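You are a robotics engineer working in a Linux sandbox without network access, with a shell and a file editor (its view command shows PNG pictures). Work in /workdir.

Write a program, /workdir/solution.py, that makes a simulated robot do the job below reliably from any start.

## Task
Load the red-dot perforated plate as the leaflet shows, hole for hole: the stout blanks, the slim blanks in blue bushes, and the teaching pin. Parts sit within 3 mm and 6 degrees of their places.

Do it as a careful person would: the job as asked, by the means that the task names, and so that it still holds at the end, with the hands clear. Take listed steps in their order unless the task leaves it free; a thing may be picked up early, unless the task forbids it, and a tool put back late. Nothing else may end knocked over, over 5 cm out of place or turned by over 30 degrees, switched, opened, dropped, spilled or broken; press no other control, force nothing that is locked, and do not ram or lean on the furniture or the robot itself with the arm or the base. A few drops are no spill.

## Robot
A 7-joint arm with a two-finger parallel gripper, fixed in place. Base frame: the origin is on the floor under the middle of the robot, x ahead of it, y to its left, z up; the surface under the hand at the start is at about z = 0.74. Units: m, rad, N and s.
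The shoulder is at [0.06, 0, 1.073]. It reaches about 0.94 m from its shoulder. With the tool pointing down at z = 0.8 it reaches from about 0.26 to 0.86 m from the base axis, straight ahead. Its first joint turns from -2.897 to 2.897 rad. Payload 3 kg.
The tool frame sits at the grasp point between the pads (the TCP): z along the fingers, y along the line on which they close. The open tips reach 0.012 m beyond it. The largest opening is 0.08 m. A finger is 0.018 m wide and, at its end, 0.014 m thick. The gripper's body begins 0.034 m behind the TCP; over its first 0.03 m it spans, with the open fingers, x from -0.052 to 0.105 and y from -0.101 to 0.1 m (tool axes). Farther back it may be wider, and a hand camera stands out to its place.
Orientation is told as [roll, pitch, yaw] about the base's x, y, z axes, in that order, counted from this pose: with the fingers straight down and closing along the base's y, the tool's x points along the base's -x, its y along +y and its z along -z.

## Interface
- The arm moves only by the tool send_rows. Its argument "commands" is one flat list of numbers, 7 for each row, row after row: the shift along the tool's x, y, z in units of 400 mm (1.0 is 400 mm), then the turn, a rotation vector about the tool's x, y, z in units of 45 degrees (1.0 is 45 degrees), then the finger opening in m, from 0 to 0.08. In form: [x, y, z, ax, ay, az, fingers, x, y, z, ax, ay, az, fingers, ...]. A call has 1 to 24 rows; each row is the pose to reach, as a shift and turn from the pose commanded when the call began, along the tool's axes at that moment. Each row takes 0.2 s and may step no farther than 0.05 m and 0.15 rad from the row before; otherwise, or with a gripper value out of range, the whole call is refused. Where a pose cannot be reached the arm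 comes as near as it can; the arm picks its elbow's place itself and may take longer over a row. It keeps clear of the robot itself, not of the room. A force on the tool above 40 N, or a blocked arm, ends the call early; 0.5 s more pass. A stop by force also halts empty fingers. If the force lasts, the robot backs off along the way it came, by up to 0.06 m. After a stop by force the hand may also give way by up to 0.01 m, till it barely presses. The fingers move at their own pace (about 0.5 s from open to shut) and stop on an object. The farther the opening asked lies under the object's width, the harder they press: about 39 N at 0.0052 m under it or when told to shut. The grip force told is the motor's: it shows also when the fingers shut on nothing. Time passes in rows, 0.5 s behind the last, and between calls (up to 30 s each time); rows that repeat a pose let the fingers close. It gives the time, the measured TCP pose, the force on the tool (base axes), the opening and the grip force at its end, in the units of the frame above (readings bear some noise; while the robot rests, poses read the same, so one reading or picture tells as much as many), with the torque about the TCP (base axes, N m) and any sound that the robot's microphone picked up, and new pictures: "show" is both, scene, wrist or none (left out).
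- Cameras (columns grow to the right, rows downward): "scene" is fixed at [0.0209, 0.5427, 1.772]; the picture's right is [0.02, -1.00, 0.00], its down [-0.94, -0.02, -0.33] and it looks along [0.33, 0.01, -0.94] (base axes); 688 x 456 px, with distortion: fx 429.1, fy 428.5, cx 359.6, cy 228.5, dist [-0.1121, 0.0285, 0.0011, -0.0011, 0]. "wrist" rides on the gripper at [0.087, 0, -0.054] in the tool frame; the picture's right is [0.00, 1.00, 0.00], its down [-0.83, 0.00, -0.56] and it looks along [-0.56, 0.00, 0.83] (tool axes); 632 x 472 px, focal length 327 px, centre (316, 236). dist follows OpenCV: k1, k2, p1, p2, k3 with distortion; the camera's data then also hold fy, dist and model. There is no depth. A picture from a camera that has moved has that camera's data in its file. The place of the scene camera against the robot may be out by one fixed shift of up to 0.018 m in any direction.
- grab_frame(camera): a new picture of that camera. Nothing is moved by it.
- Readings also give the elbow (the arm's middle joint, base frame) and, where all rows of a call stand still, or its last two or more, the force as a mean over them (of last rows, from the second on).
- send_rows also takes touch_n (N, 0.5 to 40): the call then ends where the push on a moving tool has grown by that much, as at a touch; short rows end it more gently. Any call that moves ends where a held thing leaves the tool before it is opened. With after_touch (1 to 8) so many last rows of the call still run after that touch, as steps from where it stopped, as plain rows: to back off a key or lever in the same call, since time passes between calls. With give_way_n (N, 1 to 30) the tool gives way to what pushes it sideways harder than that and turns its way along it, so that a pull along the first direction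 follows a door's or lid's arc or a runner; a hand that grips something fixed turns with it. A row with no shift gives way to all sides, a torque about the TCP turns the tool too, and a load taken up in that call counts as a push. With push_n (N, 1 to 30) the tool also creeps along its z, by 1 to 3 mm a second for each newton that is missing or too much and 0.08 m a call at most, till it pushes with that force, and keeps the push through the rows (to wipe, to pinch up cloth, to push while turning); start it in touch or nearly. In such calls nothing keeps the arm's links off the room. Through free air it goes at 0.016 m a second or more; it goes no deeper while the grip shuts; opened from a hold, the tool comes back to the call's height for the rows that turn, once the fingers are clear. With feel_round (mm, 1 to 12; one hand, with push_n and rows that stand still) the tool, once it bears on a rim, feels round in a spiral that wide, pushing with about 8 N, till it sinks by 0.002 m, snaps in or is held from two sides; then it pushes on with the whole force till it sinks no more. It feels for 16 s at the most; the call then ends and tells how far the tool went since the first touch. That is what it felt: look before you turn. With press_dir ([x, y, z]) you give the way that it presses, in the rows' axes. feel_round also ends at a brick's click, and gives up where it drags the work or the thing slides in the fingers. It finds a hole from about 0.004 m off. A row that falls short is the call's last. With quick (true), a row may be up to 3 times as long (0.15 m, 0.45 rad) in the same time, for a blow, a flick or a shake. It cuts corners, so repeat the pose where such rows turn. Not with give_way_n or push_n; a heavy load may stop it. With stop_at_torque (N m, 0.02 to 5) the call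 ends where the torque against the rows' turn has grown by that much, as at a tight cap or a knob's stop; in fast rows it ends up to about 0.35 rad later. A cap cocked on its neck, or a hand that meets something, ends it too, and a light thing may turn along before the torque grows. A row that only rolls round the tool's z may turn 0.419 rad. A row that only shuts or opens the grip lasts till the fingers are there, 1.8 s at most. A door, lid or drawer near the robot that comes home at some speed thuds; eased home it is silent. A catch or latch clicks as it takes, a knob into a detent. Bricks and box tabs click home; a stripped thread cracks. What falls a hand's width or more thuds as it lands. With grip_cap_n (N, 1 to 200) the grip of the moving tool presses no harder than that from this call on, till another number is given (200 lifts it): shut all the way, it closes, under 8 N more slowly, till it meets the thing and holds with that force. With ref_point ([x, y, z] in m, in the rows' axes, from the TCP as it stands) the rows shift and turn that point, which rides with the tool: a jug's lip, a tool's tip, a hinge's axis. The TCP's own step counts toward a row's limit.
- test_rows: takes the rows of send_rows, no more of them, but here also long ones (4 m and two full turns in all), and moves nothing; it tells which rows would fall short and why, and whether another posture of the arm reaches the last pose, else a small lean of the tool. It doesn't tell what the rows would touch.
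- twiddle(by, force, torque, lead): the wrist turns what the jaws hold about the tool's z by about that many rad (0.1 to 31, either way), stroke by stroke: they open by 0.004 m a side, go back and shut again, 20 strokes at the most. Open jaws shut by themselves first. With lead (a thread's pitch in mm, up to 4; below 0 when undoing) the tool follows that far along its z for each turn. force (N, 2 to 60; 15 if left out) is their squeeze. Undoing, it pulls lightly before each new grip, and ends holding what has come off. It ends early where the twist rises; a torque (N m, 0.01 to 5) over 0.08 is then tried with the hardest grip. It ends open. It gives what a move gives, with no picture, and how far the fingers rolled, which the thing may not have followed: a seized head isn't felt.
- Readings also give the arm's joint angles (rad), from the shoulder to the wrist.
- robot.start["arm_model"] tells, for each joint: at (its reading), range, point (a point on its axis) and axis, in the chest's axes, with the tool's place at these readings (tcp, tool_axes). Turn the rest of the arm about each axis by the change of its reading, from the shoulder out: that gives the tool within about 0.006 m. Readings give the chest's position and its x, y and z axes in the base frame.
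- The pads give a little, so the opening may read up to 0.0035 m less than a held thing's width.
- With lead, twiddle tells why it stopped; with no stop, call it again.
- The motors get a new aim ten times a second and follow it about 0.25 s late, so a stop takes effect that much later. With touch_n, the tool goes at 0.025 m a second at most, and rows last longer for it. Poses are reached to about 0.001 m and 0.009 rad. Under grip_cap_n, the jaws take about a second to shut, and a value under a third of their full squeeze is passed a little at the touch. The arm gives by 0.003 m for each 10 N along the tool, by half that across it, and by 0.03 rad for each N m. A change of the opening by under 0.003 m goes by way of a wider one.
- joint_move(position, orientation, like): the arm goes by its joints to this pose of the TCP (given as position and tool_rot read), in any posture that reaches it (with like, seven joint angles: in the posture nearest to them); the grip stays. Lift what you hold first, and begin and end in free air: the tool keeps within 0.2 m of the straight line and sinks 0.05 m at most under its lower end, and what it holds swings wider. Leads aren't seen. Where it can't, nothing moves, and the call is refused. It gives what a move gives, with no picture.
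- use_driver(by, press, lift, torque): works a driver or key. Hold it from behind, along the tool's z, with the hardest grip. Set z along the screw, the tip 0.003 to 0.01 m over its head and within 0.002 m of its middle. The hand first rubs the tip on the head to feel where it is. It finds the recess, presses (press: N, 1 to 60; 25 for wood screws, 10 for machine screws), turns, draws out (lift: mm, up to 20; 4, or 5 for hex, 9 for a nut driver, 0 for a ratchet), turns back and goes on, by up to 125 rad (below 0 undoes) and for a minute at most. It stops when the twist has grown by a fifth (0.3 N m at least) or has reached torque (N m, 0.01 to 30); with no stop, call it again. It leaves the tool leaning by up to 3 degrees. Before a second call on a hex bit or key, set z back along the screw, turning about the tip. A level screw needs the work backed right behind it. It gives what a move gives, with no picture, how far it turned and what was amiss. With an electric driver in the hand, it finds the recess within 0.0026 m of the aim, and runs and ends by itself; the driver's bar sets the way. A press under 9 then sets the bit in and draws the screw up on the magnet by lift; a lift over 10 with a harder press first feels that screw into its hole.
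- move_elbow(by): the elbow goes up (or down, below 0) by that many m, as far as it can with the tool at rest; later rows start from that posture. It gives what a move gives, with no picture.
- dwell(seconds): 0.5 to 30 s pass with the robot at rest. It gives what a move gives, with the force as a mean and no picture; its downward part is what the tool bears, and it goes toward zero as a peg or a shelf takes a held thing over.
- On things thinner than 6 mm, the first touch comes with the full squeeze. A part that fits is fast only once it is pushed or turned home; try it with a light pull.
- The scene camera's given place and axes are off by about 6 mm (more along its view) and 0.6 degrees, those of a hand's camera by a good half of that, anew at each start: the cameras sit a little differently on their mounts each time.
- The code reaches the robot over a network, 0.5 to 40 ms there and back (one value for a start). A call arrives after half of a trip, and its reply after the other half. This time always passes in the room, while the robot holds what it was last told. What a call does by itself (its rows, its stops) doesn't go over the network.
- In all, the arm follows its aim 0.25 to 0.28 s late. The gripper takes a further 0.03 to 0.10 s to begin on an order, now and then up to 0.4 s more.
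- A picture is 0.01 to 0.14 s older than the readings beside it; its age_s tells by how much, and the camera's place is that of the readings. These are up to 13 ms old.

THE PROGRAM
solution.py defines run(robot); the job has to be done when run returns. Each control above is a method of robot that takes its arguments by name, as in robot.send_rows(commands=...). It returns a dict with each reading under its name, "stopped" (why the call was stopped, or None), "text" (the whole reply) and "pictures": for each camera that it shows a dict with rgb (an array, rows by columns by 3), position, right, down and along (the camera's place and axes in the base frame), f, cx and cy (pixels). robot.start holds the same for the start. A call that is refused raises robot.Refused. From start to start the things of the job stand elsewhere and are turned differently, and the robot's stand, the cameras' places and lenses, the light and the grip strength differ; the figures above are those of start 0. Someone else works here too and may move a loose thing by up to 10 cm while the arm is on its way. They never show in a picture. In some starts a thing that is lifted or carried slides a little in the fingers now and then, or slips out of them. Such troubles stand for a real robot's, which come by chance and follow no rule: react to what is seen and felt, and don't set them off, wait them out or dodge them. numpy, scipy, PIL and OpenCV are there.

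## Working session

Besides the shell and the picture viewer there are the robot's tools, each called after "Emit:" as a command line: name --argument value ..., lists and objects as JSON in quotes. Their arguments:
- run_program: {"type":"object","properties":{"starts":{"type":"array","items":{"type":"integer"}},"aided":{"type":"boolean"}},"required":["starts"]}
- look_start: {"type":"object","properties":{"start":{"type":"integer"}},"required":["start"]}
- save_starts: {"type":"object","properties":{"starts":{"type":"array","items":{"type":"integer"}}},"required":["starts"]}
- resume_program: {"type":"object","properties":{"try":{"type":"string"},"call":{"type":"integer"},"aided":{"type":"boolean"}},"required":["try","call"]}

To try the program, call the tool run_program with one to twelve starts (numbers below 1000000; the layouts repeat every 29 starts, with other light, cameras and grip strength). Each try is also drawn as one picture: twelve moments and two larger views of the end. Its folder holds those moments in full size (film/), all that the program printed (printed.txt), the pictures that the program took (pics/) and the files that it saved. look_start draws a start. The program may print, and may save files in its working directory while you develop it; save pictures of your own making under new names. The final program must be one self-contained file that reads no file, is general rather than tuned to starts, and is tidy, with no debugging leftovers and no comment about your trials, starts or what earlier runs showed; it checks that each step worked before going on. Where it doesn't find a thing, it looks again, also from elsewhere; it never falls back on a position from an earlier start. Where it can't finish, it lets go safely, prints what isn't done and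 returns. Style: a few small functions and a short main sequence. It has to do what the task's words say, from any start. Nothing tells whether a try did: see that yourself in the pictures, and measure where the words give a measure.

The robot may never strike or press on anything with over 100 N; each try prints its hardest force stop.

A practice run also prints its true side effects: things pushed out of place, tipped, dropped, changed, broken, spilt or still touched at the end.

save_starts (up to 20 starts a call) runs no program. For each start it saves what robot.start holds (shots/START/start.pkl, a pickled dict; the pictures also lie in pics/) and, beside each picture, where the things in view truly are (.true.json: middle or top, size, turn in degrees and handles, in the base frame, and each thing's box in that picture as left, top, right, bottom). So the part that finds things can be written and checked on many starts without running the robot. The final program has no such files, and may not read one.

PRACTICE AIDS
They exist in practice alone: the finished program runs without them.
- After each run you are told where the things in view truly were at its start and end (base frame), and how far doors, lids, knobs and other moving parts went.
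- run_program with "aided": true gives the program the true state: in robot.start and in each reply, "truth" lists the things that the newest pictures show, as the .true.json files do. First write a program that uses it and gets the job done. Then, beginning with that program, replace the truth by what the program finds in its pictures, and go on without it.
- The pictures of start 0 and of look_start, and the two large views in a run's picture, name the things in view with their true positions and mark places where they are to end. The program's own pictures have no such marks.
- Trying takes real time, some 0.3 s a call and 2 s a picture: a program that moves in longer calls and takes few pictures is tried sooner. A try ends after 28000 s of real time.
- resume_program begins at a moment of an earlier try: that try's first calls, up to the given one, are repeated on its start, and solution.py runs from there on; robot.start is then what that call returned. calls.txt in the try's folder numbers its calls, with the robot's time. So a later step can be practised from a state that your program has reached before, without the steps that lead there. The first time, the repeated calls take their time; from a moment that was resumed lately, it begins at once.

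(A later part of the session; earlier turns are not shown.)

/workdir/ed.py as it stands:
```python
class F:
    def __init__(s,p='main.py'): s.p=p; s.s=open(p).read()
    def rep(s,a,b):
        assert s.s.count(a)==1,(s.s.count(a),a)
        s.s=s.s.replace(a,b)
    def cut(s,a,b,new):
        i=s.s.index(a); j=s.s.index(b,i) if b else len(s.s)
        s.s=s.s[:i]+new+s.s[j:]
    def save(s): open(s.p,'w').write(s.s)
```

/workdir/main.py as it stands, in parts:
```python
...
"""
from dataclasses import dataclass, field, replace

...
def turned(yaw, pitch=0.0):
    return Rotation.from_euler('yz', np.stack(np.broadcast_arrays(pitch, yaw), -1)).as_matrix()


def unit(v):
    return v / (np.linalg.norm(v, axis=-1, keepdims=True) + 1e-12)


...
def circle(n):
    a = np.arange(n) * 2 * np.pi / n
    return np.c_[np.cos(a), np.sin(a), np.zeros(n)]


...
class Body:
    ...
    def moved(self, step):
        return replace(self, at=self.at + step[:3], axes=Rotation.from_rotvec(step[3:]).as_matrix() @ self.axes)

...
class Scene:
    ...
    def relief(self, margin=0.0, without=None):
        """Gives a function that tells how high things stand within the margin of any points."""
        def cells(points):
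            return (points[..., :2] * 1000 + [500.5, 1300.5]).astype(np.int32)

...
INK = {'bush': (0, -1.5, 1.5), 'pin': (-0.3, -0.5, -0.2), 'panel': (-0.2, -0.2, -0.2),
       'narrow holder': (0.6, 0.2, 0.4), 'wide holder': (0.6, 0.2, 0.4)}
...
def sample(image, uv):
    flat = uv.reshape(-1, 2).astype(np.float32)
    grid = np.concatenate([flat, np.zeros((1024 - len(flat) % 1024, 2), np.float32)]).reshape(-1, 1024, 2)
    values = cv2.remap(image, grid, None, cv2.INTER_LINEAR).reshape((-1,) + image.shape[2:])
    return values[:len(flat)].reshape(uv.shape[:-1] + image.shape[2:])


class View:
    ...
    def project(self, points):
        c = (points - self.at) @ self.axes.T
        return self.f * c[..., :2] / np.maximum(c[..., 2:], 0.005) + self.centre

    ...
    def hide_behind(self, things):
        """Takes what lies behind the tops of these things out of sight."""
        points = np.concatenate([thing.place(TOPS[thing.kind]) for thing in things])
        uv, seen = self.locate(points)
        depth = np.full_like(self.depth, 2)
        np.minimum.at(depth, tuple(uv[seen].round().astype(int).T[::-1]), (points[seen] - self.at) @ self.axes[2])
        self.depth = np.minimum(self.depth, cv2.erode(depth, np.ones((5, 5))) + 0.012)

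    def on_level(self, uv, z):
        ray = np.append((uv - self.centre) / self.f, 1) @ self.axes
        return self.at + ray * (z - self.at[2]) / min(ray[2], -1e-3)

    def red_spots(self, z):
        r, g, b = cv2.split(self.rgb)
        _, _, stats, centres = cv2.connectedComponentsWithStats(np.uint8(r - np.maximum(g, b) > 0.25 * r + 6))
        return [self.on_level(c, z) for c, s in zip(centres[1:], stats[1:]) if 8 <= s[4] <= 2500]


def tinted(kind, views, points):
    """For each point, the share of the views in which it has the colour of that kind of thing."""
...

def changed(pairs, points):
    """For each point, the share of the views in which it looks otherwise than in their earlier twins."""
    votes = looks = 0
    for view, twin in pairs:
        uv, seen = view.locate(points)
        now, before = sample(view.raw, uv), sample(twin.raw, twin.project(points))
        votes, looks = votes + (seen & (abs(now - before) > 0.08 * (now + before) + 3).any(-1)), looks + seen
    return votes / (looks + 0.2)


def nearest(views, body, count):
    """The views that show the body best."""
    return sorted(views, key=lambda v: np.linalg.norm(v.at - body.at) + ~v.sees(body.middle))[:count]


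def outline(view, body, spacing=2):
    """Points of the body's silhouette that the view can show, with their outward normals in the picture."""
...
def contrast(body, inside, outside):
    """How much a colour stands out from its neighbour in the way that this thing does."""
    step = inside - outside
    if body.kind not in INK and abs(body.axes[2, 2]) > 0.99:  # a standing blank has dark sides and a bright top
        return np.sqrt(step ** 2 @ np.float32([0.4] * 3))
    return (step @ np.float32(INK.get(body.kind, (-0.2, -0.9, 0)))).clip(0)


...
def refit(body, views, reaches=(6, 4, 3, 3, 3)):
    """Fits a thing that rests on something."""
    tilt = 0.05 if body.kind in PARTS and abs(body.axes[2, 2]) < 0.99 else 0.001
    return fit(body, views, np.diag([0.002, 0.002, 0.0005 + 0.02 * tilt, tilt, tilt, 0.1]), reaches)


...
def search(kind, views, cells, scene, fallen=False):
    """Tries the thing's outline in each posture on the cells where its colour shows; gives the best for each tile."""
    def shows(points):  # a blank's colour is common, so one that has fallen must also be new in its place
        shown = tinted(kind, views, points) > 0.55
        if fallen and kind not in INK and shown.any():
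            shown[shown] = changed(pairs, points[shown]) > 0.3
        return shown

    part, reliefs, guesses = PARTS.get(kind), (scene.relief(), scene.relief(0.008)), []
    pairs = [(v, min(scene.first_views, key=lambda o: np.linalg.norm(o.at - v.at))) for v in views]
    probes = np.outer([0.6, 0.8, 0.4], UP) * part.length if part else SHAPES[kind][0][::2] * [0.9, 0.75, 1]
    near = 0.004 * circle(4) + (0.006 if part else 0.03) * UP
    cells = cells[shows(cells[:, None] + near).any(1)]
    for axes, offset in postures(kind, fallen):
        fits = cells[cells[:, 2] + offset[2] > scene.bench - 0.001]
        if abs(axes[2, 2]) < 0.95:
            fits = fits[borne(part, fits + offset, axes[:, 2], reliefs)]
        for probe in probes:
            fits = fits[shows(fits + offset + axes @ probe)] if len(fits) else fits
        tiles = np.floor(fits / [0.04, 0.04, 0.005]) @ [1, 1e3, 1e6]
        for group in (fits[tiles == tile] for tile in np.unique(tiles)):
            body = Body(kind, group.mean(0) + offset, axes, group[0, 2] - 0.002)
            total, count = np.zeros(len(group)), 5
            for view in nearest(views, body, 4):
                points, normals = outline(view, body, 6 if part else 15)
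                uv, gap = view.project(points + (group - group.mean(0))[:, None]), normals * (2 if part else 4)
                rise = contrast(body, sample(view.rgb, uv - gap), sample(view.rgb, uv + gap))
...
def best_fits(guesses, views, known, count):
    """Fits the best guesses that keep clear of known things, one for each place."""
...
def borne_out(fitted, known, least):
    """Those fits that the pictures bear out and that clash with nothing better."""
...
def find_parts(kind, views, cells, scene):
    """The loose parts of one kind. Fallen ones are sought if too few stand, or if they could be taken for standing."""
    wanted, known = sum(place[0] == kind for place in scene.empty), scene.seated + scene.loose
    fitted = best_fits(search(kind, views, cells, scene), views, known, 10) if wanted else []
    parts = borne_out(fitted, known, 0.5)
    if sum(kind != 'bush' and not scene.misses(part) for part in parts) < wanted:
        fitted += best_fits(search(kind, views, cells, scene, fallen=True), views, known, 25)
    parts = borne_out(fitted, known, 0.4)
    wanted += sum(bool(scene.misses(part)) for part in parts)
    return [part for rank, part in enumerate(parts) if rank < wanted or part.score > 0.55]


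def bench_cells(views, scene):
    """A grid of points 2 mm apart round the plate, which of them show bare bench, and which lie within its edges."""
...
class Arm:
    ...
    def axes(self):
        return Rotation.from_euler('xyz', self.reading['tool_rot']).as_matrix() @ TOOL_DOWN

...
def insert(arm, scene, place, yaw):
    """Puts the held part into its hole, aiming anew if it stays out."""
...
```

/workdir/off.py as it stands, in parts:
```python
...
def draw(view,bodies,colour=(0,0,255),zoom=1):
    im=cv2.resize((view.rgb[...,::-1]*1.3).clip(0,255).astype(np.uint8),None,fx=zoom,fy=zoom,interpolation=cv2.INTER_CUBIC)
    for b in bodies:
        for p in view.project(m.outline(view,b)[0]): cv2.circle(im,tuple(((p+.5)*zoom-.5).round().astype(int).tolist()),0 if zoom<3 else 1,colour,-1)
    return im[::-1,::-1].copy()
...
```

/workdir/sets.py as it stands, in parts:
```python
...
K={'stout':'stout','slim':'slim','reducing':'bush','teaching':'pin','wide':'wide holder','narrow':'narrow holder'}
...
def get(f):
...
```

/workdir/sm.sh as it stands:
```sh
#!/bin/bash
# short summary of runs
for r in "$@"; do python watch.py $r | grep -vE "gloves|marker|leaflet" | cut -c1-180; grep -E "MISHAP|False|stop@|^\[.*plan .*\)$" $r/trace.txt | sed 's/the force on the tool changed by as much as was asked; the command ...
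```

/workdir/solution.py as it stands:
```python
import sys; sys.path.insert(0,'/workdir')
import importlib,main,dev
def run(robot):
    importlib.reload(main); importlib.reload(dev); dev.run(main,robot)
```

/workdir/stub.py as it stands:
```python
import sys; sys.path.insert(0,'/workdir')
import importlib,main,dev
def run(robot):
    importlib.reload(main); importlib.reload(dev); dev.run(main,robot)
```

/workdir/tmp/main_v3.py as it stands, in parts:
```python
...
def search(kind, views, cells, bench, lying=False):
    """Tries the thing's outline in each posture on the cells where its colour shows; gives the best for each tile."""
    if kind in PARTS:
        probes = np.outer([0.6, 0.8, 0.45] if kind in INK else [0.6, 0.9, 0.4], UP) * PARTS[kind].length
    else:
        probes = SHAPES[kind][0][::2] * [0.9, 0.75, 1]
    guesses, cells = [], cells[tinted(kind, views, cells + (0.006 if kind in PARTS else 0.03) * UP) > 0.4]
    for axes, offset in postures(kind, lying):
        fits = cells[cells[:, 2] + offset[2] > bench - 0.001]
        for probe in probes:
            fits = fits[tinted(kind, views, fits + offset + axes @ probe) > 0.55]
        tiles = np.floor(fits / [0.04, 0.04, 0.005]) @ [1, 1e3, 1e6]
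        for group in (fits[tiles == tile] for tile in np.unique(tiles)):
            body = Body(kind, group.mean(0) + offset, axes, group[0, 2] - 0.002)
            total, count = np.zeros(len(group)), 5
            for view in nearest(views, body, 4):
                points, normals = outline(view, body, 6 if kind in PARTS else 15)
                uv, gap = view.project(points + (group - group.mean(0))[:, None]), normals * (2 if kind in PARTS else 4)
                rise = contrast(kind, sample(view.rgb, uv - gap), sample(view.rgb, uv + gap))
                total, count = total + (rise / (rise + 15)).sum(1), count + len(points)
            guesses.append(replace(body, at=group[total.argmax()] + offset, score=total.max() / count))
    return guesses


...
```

```bash
cd /workdir && cat > /tmp/v.py <<'EOF'
import sys; sys.path.insert(0,'/workdir')
import sets,off,cv2,numpy as np,main as m,dev,copy
def warp(v,t,z):
    uv=np.float32([[100,150],[530,150],[530,400],[100,400]]); P=np.array([v.on_level(u,z) for u in uv])
    H=cv2.getPerspectiveTransform(t.project(P).astype(np.float32),uv); return cv2.warpPerspective(t.raw,H,(632,472))
rows=[]
for f in ['sets/017_start0_277.pkl','sets/017_start6_295.pkl','sets/017_start14_284.pkl','sets/017_start9_279.pkl']:
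    s,V,T=sets.get(f)
    g,bare,within=m.bench_cells(V,s); cells=g[::2,::2][within[::2,::2]&(s.relief(0.02)(g[::2,::2])<s.bench+0.001)]
    s.holders=m.borne_out(m.best_fits([x for k in ('narrow holder','wide holder') for x in m.search(k,V,cells,s)],V,[],6),[],0.5)[:2]
    for v in V: v.hide_behind(s.fixtures)
    VV={'plain':V,'open5':[],'open7':[],'open9':[],'diff':[]}
    for v in V:
        for k in (5,7,9):
            a=copy.copy(v); a.rgb=cv2.morphologyEx(v.rgb,cv2.MORPH_OPEN,cv2.getStructuringElement(cv2.MORPH_ELLIPSE,(k,k))); VV['open%d'%k].append(a)
        t=min(s.first_views,key=lambda o:np.linalg.norm(o.at-v.at)); w=warp(v,t,0.76)
        d=(abs(v.raw-w)/(v.raw+w+10)).max(2); d=cv2.morphologyEx(d,cv2.MORPH_CLOSE,np.ones((3,3)))
        a=copy.copy(v); a.rgb=np.dstack([100-400*d.clip(0,0.2)]*3); VV['diff'].append(a)
    for t in T:
        if t['tilt']>20 and t['name'][:3] in('sto','sli') and t['centre'][0]<1:
            k=sets.K[t['name'].split()[0]]; c=np.array(t['centre']); L=m.PARTS[k].length; out=[]
            yaw=np.radians(t['yaw']+90)
            cands=[m.Body(k,c-ax[:,2]*L/2,ax,0.738) for ax in m.turned(np.radians(np.arange(0,360,3)),np.radians(t['tilt']))]
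            b=max(cands,key=lambda b:m.fit(b,m.nearest(VV['open7'],b,6),np.eye(6)*1e-4,(3,)).score); side=m.unit(np.cross(b.axes[:,2],m.UP))
            for name,W in VV.items():
                N=m.nearest(W,b,6); sc=[]; D=np.arange(-0.012,0.0121,0.001)
                for d in D:
                    tot,cnt=0,5
                    for v in N[:4]:
                        p,n=m.outline(v,b,6); uv=v.project(p+side*d); r=m.contrast(b,m.sample(v.rgb,uv-2*n),m.sample(v.rgb,uv+2*n)); tot+=(r/(r+15)).sum(); cnt+=len(p)
                    sc.append(tot/cnt)
                r=m.refit(b.moved(np.r_[side*D[np.argmax(sc)],0,0,0]),N)
                out.append('%s %+d %.2f>%.2f d%.1f'%(name,round(D[np.argmax(sc)]*1000),max(sc),r.score,1000*np.linalg.norm(r.middle-c)))
            print(f[9:-8],k,' | '.join(out),flush=True)
            ims=[]
            for name in ('plain','open7','diff'):
                for v in m.nearest(VV[name],b,4)[1:4]:
                    u=v.project(c).astype(int).clip(0,[631,471]); im=np.pad(off.draw(v,[])[::-1,::-1],((70,70),(70,70),(0,0))); ims.append(im[u[1]:u[1]+140,u[0]:u[0]+140][::-1,::-1])
            rows.append(np.hstack(ims))
cv2.imwrite('tmp/a.png',np.vstack(rows))
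EOF
python /tmp/v.py
```

```text
start0 stout plain +0 0.60>0.82 d0.7 | open5 +0 0.60>0.80 d0.7 | open7 +0 0.60>0.79 d0.7 | open9 +0 0.58>0.75 d0.7 | diff +0 0.41>0.53 d1.2
start0 slim plain +0 0.40>0.71 d0.9 | open5 +0 0.43>0.70 d0.9 | open7 +0 0.43>0.70 d0.9 | open9 +0 0.44>0.70 d0.9 | diff +0 0.51>0.67 d1.1
start6 stout plain -1 0.47>0.74 d0.6 | open5 -1 0.47>0.74 d0.7 | open7 +0 0.47>0.73 d0.6 | open9 +0 0.46>0.72 d0.6 | diff -1 0.39>0.55 d1.1
start6 slim plain -5 0.45>0.32 d5.3 | open5 -5 0.37>0.26 d5.4 | open7 +0 0.36>0.62 d0.7 | open9 +0 0.36>0.61 d0.7 | diff +0 0.45>0.64 d0.6
start6 slim plain -5 0.37>0.35 d4.5 | open5 -5 0.31>0.34 d5.7 | open7 +0 0.33>0.60 d0.9 | open9 +0 0.35>0.59 d0.9 | diff -2 0.42>0.38 d4.1
start14 slim plain -5 0.58>0.40 d8.4 | open5 -5 0.48>0.41 d11.7 | open7 -5 0.42>0.40 d11.7 | open9 -5 0.33>0.38 d11.5 | diff +1 0.47>0.60 d1.2
start14 slim plain +0 0.68>0.89 d0.3 | open5 +0 0.71>0.87 d0.4 | open7 +0 0.70>0.85 d0.5 | open9 +0 0.68>0.83 d0.7 | diff +0 0.47>0.67 d1.9
start9 stout plain -9 0.52>0.31 d9.2 | open5 -9 0.49>0.31 d9.9 | open7 -10 0.45>0.31 d10.6 | open9 -11 0.37>0.28 d11.3 | diff +0 0.50>0.55 d0.7
start9 slim plain -5 0.57>0.41 d3.6 | open5 -4 0.45>0.40 d4.6 | open7 +1 0.40>0.54 d0.8 | open9 +1 0.41>0.54 d0.8 | diff -1 0.54>0.54 d1.4
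```

View /workdir/tmp/a.png

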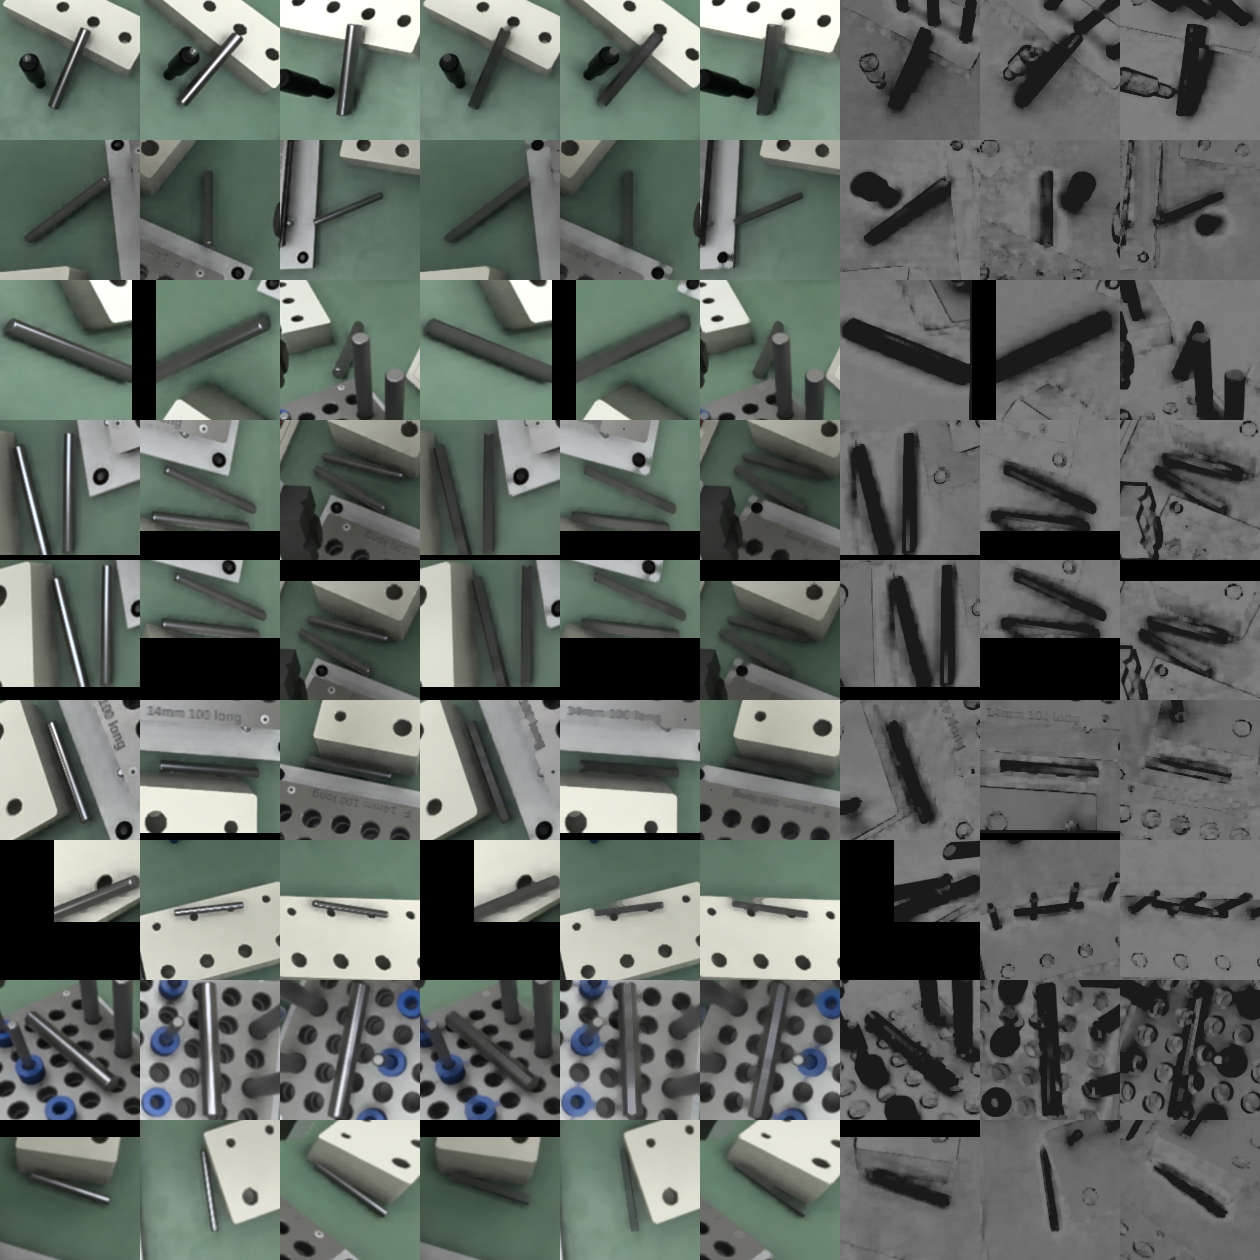

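```bash
cd /workdir && cat > /tmp/e.py <<'EOF'
import sys; sys.path.insert(0,'/workdir')
from ed import F
f=F()
f.cut("def changed(","def nearest(","")
f.rep("from dataclasses import","from copy import copy\nfrom dataclasses import")
f.rep('''    def red_spots(self, z):''','''    def news(self, earlier, z):
        """A copy that shows only what has changed since the nearest earlier view, on white and without highlights."""
        twin, uv = min(earlier, key=lambda v: np.linalg.norm(v.at - self.at)), np.float32(self.centre + 150 * circle(4)[:, :2])
        warp = cv2.getPerspectiveTransform(np.float32([twin.project(self.on_level(p, z)) for p in uv]), uv)
        before = cv2.warpPerspective(twin.raw, warp, self.depth.shape[::-1])
        change = cv2.morphologyEx((abs(self.raw - before) / (self.raw + before + 10)).max(2), cv2.MORPH_CLOSE, DISC)
        view = copy(self)
        view.rgb = 160 + (cv2.morphologyEx(self.rgb, cv2.MORPH_OPEN, DISC) - 160) * (6 * change[..., None]).clip(0, 1)
        return view

    def red_spots(self, z):''')
f.rep("INK = {","DISC = cv2.getStructuringElement(cv2.MORPH_ELLIPSE, (7, 7))\nINK = {")
f.cut("    def shows(points):","    part, reliefs, guesses","")
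f.cut("    pairs = [(v, min(","    probes = np.outer","")
f.rep("cells[shows(cells[:, None] + near).any(1)]","cells[tinted(kind, views, cells[:, None] + near).max(1) > 0.55]")
f.rep("fits[shows(fits + offset + axes @ probe)]","fits[tinted(kind, views, fits + offset + axes @ probe) > 0.55]")
f.rep("""        fitted += best_fits(search(""","""        views = views if kind in INK else [view.news(scene.first_views, scene.bench + 0.02) for view in views]
        fitted += best_fits(search(""")
f.save()
EOF
python /tmp/e.py; (python sets.py sets/017_start0_277.pkl sets/017_start6_295.pkl sets/013_start1_32.pkl > tmp/o1.txt 2>&1 &) ; timeout 560 python sets.py sets/017_start14_284.pkl sets/017_start9_279.pkl; sleep 60; cat tmp/o1.txt
```

```text
017_start14_284 84s filled 7 pin ok(tilt 90/89 d0.8 s0.89); MISSING slim [0.625, 0.41, 0.744] tilt 90 (d77); slim ok(tilt 90/89 d0.4 s0.85); FALSE slim(0.5216 0.3719 0.7563 ax 0.71 0.70 0.02 s0.58)
017_start9_279 123s filled 7 stout ok(tilt 90/89 d0.2 s0.57); pin ok(tilt 90/90 d1.0 s0.87); slim ok(tilt 90/95 d2.0 s0.49); MISSING slim [1.046, -0.235, 0.744] tilt 90 (d427); FALSE slim(0.6452 -0.0069 0.7573 ax 1.00 -0.01 0.05 s0.42)
017_start0_277 112s filled 7 stout ok(tilt 112/68 d0.9 s0.75); slim ok(tilt 81/81 d1.1 s0.69)
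017_start6_295 116s filled 7 stout ok(tilt 90/89 d0.6 s0.70); pin ok(tilt 90/89 d1.0 s0.92); slim ok(tilt 90/89 d0.6 s0.59); MISSING slim [0.737, -0.032, 0.744] tilt 90 (d27); FALSE slim(0.7774 -0.2243 0.7437 ax -1.00 0.04 -0.01 s0.67)
013_start1_32 31s filled 0 slim ok(tilt 0/0 d0.6 s0.55); slim ok(tilt 0/0 d0.3 s0.58); slim ok(tilt 0/0 d0.5 s0.47)
```

```bash
cd /workdir && cp main.py tmp/main_v4.py; cp stub.py solution.py; python -c "import main"
```

```text
(no output)
```

Emit:
run_program --starts '[12,15,16,17,19,20]' --aided true

```text
start 12: the program ran to its end; ended at 565 s after 338 calls; force stops 0; side effects: none; picture: runs/018_start12/film.png
truly, at the start (base frame, m): stout carbide blank middle [0.651, 0.297, 0.796], turned 57.0 degrees; stout carbide blank middle [0.627, 0.26, 0.796], turned 57.0 degrees; stout carbide blank middle [0.604, 0.223, 0.796], turned 57.0 degrees; teaching pin middle [0.626, 0.148, 0.781], turned -109.0 degrees; reducing bush middle [0.534, -0.289, 0.756], turned 79.0 degrees; slim carbide blank middle [0.682, -0.214, 0.786], turned 90.0 degrees; reducing bush middle [0.835, -0.24, 0.756], turned -38.0 degrees; slim carbide blank middle [0.682, -0.258, 0.786], turned 90.0 degrees; reducing bush middle [0.492, -0.33, 0.756], turned 23.0 degrees; slim carbide blank middle [0.682, -0.302, 0.786], turned 90.0 degrees; reducing bush middle [0.75, -0.338, 0.756], turned -33.0 degrees; slim carbide blank middle [0.682, -0.346, 0.786], turned 90.0 degrees; narrow blank holder middle [0.639, 0.279, 0.755], turned -123.0 degrees; red-dot perforated plate middle [0.655, -0.015, 0.767], turned -90.0 degrees
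truly, at the end (base frame, m): stout carbide blank middle [0.713, -0.061, 0.805], turned 42.0 degrees; stout carbide blank middle [0.714, -0.015, 0.805], turned 37.0 degrees; stout carbide blank middle [0.713, 0.032, 0.805], turned 32.0 degrees; teaching pin middle [0.596, -0.06, 0.796], turned -136.0 degrees; reducing bush middle [0.643, 0.009, 0.775], turned 38.0 degrees; slim carbide blank middle [0.644, 0.055, 0.795], turned 63.0 degrees; reducing bush middle [0.644, 0.055, 0.775], turned -106.0 degrees; slim carbide blank middle [0.643, 0.009, 0.795], turned 68.0 degrees; reducing bush middle [0.644, -0.083, 0.775], turned 68.0 degrees; slim carbide blank middle [0.643, -0.038, 0.795], turned 67.0 degrees; reducing bush middle [0.644, -0.038, 0.775], turned -136.0 degrees; slim carbide blank middle [0.644, -0.083, 0.795], turned 116.0 degrees; narrow blank holder middle [0.639, 0.279, 0.755], turned -123.0 degrees; box of nitrile gloves middle [0.955, 0.425, 0.773], turned -86.0 degrees
The plate is loaded.

start 15: the program ran to its end; ended at 736 s after 428 calls; force stops 0; side effects: none; picture: runs/018_start15/film.png
truly, at the start (base frame, m): stout carbide blank middle [0.615, 0.417, 0.796], turned 80.0 degrees; stout carbide blank middle [0.608, 0.373, 0.796], turned 80.0 degrees; stout carbide blank middle [0.6, 0.33, 0.796], turned 80.0 degrees; teaching pin middle [0.517, 0.152, 0.781], turned -96.0 degrees; reducing bush middle [0.786, 0.039, 0.756], turned 140.0 degrees; slim carbide blank middle [0.658, -0.114, 0.786], turned 106.0 degrees; reducing bush middle [0.501, -0.156, 0.756], turned -48.0 degrees; slim carbide blank middle [0.67, -0.157, 0.786], turned 106.0 degrees; reducing bush middle [0.768, -0.078, 0.756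], turned -172.0 degrees; slim carbide blank middle [0.682, -0.199, 0.786], turned 106.0 degrees; reducing bush middle [0.808, -0.157, 0.756], turned 57.0 degrees; slim carbide blank middle [0.694, -0.241, 0.786], turned 106.0 degrees; wide blank holder middle [0.65, -0.185, 0.755], turned -74.0 degrees
truly, at the end (base frame, m): stout carbide blank middle [0.713, 0.039, 0.805], turned 53.0 degrees; stout carbide blank middle [0.713, 0.086, 0.805], turned 48.0 degrees; stout carbide blank middle [0.714, 0.131, 0.805], turned 55.0 degrees; teaching pin middle [0.596, 0.04, 0.796], turned -110.0 degrees; reducing bush middle [0.644, 0.016, 0.775], turned 159.0 degrees; slim carbide blank middle [0.642, 0.154, 0.795], turned 74.0 degrees; reducing bush middle [0.643, 0.108, 0.775], turned -109.0 degrees; slim carbide blank middle [0.642, 0.108, 0.795], turned 62.0 degrees; reducing bush middle [0.643, 0.155, 0.775], turned 153.0 degrees; slim carbide blank middle [0.643, 0.062, 0.795], turned 90.0 degrees; reducing bush middle [0.643, 0.062, 0.775], turned 54.0 degrees; slim carbide blank middle [0.643, 0.016, 0.795], turned 122.0 degrees; narrow blank holder middle [0.612, 0.395, 0.755], turned -100.0 degrees
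Looking again: a bush is no longer where it was.
Looking again: the pin is not in the fingers.
The plate is loaded.

start 16: the program ran to its end; ended at 580 s after 350 calls; force stops 0; side effects: none; picture: runs/018_start16/film.png
truly, at the start (base frame, m): stout carbide blank middle [0.671, 0.431, 0.796], turned 63.0 degrees; stout carbide blank middle [0.651, 0.392, 0.796], turned 63.0 degrees; stout carbide blank middle [0.63, 0.353, 0.796], turned 63.0 degrees; teaching pin middle [0.52, 0.207, 0.781], turned -2.0 degrees; reducing bush middle [0.523, -0.095, 0.756], turned -46.0 degrees; slim carbide blank middle [0.692, -0.084, 0.786], turned 88.0 degrees; reducing bush middle [0.465, -0.201, 0.756], turned 92.0 degrees; slim carbide blank middle [0.69, -0.128, 0.786], turned 88.0 degrees; reducing bush middle [0.761, -0.077, 0.756], turned 112.0 degrees; slim carbide blank middle [0.689, -0.172, 0.786], turned 88.0 degrees; reducing bush middle [0.756, -0.032, 0.756], turned -170.0 degrees; slim carbide blank middle [0.687, -0.215, 0.786], turned 88.0 degrees; wide blank holder middle [0.662, -0.148, 0.755], turned -92.0 degrees
truly, at the end (base frame, m): stout carbide blank middle [0.713, 0.088, 0.805], turned 29.0 degrees; stout carbide blank middle [0.713, 0.135, 0.805], turned 35.0 degrees; stout carbide blank middle [0.714, 0.181, 0.805], turned 47.0 degrees; teaching pin middle [0.596, 0.089, 0.796], turned -22.0 degrees; reducing bush middle [0.643, 0.111, 0.775], turned -23.0 degrees; slim carbide blank middle [0.644, 0.204, 0.795], turned 63.0 degrees; reducing bush middle [0.643, 0.066, 0.775], turned 150.0 degrees; slim carbide blank middle [0.642, 0.158, 0.795], turned 69.0 degrees; reducing bush middle [0.643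, 0.158, 0.775], turned -140.0 degrees; slim carbide blank middle [0.643, 0.111, 0.795], turned 80.0 degrees; reducing bush middle [0.644, 0.204, 0.775], turned -157.0 degrees; slim carbide blank middle [0.643, 0.066, 0.795], turned 114.0 degrees; narrow blank holder middle [0.661, 0.412, 0.755], turned -117.0 degrees
The plate is loaded.

start 17: the program ran to its end; ended at 630 s after 360 calls; force stops 0; side effects: none; picture: runs/018_start17/film.png
truly, at the start (base frame, m): stout carbide blank middle [0.601, 0.37, 0.796], turned 89.0 degrees; stout carbide blank middle [0.6, 0.326, 0.796], turned 89.0 degrees; stout carbide blank middle [0.599, 0.282, 0.796], turned 89.0 degrees; teaching pin middle [0.641, 0.51, 0.781], turned 28.0 degrees; reducing bush middle [0.428, 0.022, 0.756], turned -28.0 degrees; slim carbide blank middle [0.695, -0.104, 0.786], turned 85.0 degrees; reducing bush middle [0.828, -0.225, 0.756], turned 130.0 degrees; slim carbide blank middle [0.692, -0.148, 0.786], turned 85.0 degrees; reducing bush middle [0.778, -0.162, 0.756], turned -81.0 degrees; slim carbide blank middle [0.688, -0.192, 0.786], turned 85.0 degrees; reducing bush middle [0.552, -0.263, 0.756], turned 22.0 degrees; slim carbide blank middle [0.685, -0.236, 0.786], turned 85.0 degrees; red-dot perforated plate middle [0.655, 0.085, 0.767], turned -90.0 degrees; narrow blank holder middle [0.6, 0.348, 0.755], turned -91.0 degrees; wide blank holder middle [0.663, -0.168, 0.755], turned -95.0 degrees
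truly, at the end (base frame, m): stout carbide blank middle [0.714, 0.039, 0.805], turned 58.0 degrees; stout carbide blank middle [0.713, 0.085, 0.805], turned 65.0 degrees; stout carbide blank middle [0.713, 0.131, 0.805], turned 67.0 degrees; teaching pin middle [0.596, 0.039, 0.796], turned 37.0 degrees; reducing bush middle [0.643, 0.155, 0.775], turned -77.0 degrees; slim carbide blank middle [0.642, 0.155, 0.795], turned 70.0 degrees; reducing bush middle [0.644, 0.062, 0.775], turned 149.0 degrees; slim carbide blank middle [0.643, 0.107, 0.795], turned 63.0 degrees; reducing bush middle [0.643, 0.108, 0.775], turned 101.0 degrees; slim carbide blank middle [0.644, 0.062, 0.795], turned 92.0 degrees; reducing bush middle [0.643, 0.015, 0.775], turned 77.0 degrees; slim carbide blank middle [0.642, 0.015, 0.795], turned 108.0 degrees; narrow blank holder middle [0.6, 0.348, 0.755], turned -91.0 degrees
Looking again: the pin is not in the fingers.
The plate is loaded.

start 19: the program ran to its end; ended at 719 s after 398 calls; force stops 0; side effects: none; picture: runs/018_start19/film.png
truly, at the start (base frame, m): stout carbide blank middle [0.584, 0.271, 0.796], turned 77.0 degrees; stout carbide blank middle [0.575, 0.228, 0.796], turned 77.0 degrees; stout carbide blank middle [0.565, 0.185, 0.796], turned 77.0 degrees; teaching pin middle [0.744, 0.182, 0.781], turned -148.0 degrees; reducing bush middle [0.567, -0.336, 0.756], turned 106.0 degrees; slim carbide blank middle [0.704, -0.234, 0.786], turned 100.0 degrees; reducing bush middle [0.78, 0.033, 0.756], turned 12.0 degrees; slim carbide blank middle [0.712, -0.278, 0.786], turned 100.0 degrees; reducing bush middle [0.778, -0.231, 0.756], turned 8.0 degrees; slim carbide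 blank middle [0.719, -0.321, 0.786], turned 100.0 degrees; reducing bush middle [0.52, -0.162, 0.756], turned -92.0 degrees; slim carbide blank middle [0.727, -0.365, 0.786], turned 100.0 degrees; red-dot perforated plate middle [0.655, -0.015, 0.767], turned -90.0 degrees; wide blank holder middle [0.689, -0.304, 0.755], turned -80.0 degrees
truly, at the end (base frame, m): reducing bush middle [0.643, 0.055, 0.775], turned -114.0 degrees; narrow blank holder middle [0.58, 0.25, 0.755], turned -103.0 degrees
Looking again: a bush is no longer where it was.
Looking again: the slim is not in the fingers.
The plate is loaded.

start 20: the program ran to its end; ended at 729 s after 402 calls; force stops 0; side effects: none; picture: runs/018_start20/film.png
truly, at the start (base frame, m): stout carbide blank middle [0.663, 0.317, 0.796], turned 99.0 degrees; stout carbide blank middle [0.67, 0.273, 0.796], turned 99.0 degrees; stout carbide blank middle [0.677, 0.23, 0.796], turned 99.0 degrees; teaching pin middle [0.542, 0.282, 0.781], turned -61.0 degrees; reducing bush middle [0.783, -0.216, 0.756], turned 109.0 degrees; slim carbide blank middle [0.715, -0.199, 0.786], turned 89.0 degrees; reducing bush middle [0.622, -0.141, 0.756], turned -12.0 degrees; slim carbide blank middle [0.714, -0.242, 0.786], turned 89.0 degrees; reducing bush middle [0.5, -0.365, 0.756], turned -87.0 degrees; slim carbide blank middle [0.713, -0.286, 0.786], turned 89.0 degrees; reducing bush middle [0.486, -0.119, 0.756], turned -20.0 degrees; slim carbide blank middle [0.712, -0.33, 0.786], turned 89.0 degrees; narrow blank holder middle [0.666, 0.295, 0.755], turned -81.0 degrees; red-dot perforated plate middle [0.655, 0.035, 0.767], turned -90.0 degrees
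truly, at the end (base frame, m): stout carbide blank middle [0.713, -0.01, 0.805], turned 76.0 degrees; stout carbide blank middle [0.714, 0.035, 0.805], turned 78.0 degrees; stout carbide blank middle [0.714, 0.082, 0.805], turned 80.0 degrees; teaching pin middle [0.597, -0.01, 0.796], turned -93.0 degrees; reducing bush middle [0.644, -0.033, 0.775], turned -13.0 degrees; slim carbide blank middle [0.644, 0.104, 0.795], turned 75.0 degrees; reducing bush middle [0.644, 0.104, 0.775], turned -16.0 degrees; slim carbide blank middle [0.643, 0.057, 0.795], turned 64.0 degrees; reducing bush middle [0.643, 0.013, 0.775], turned -46.0 degrees; slim carbide blank middle [0.643, 0.012, 0.795], turned 85.0 degrees; reducing bush middle [0.643, 0.058, 0.775], turned -67.0 degrees; slim carbide blank middle [0.644, -0.033, 0.795], turned 107.0 degrees; narrow blank holder middle [0.666, 0.295, 0.755], turned -81.0 degrees
Looking again: the bush is not in the fingers.
Looking again: the bush is not in the fingers.
The plate is loaded.
```

```bash
cd /workdir; wc -l main.py; N=40 ./sm.sh runs/018_start*
```

```text
1039 main.py
runs/018_start12
runs/018_start15
   169 t299 in hand reduci [ 0.4  0.4 16.5] -> [ 0.7 -0.  16.9] tilt 1 4 pitch 5 z 0.794 0.0191 21.0
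[177] MISHAP a bush is no longer where it was
   stop@342 stopped in row 9: the held thing left the tool; the commanded pose is now the measured one [0.7, -0.7, -0.5]
[342] MISHAP the pin is not in the fingers
runs/018_start16
runs/018_start17
[280] MISHAP the pin is not in the fingers
   stop@327 stopped in row 12: the force on the tool changed by as much as was asked; the commanded po [0.1, 0.9, -0.3]
runs/018_start19
   124 t229 new place reducing bush [0.503, -0.293, 0.756] 107.0 0 tcp [0.566, -0.336, 0.813]
   176 t335 in hand reduci [-0.8  0.4 17. ] -> [-0.2 -0.5 16.7] tilt 0 3 pitch 0 z 0.793 0.0197 21.9
   190 t361 in hand reduci [-2.9 -0.1 16.1] -> [-2.7 -0.2 17.4] tilt 0 2 pitch 10 z 0.872 0.019 22.0
   stop@94 stopped in row 11: the force on the tool changed by as much as was asked; the commanded po [-0.2, 0.1, -2.4]
[125] MISHAP a bush is no longer where it was
   stop@296 stopped in row 7: the held thing left the tool; the commanded pose is now the measured one [0.0, 0.0, -0.3]
[296] MISHAP the slim is not in the fingers
runs/018_start20
   152 t275 new place reducing bush [0.71, -0.097, 0.756] 24.0 0 tcp [0.68, -0.05, 0.855]
   stop@152 stopped in row 20: the held thing left the tool; the commanded pose is now the measured on [1.5, 0.3, -0.1]
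[152] MISHAP the bush is not in the fingers
   stop@196 stopped in row 7: the held thing left the tool; the commanded pose is now the measured one [0.2, -0.2, -0.1]
[196] MISHAP the bush is not in the fingers
```

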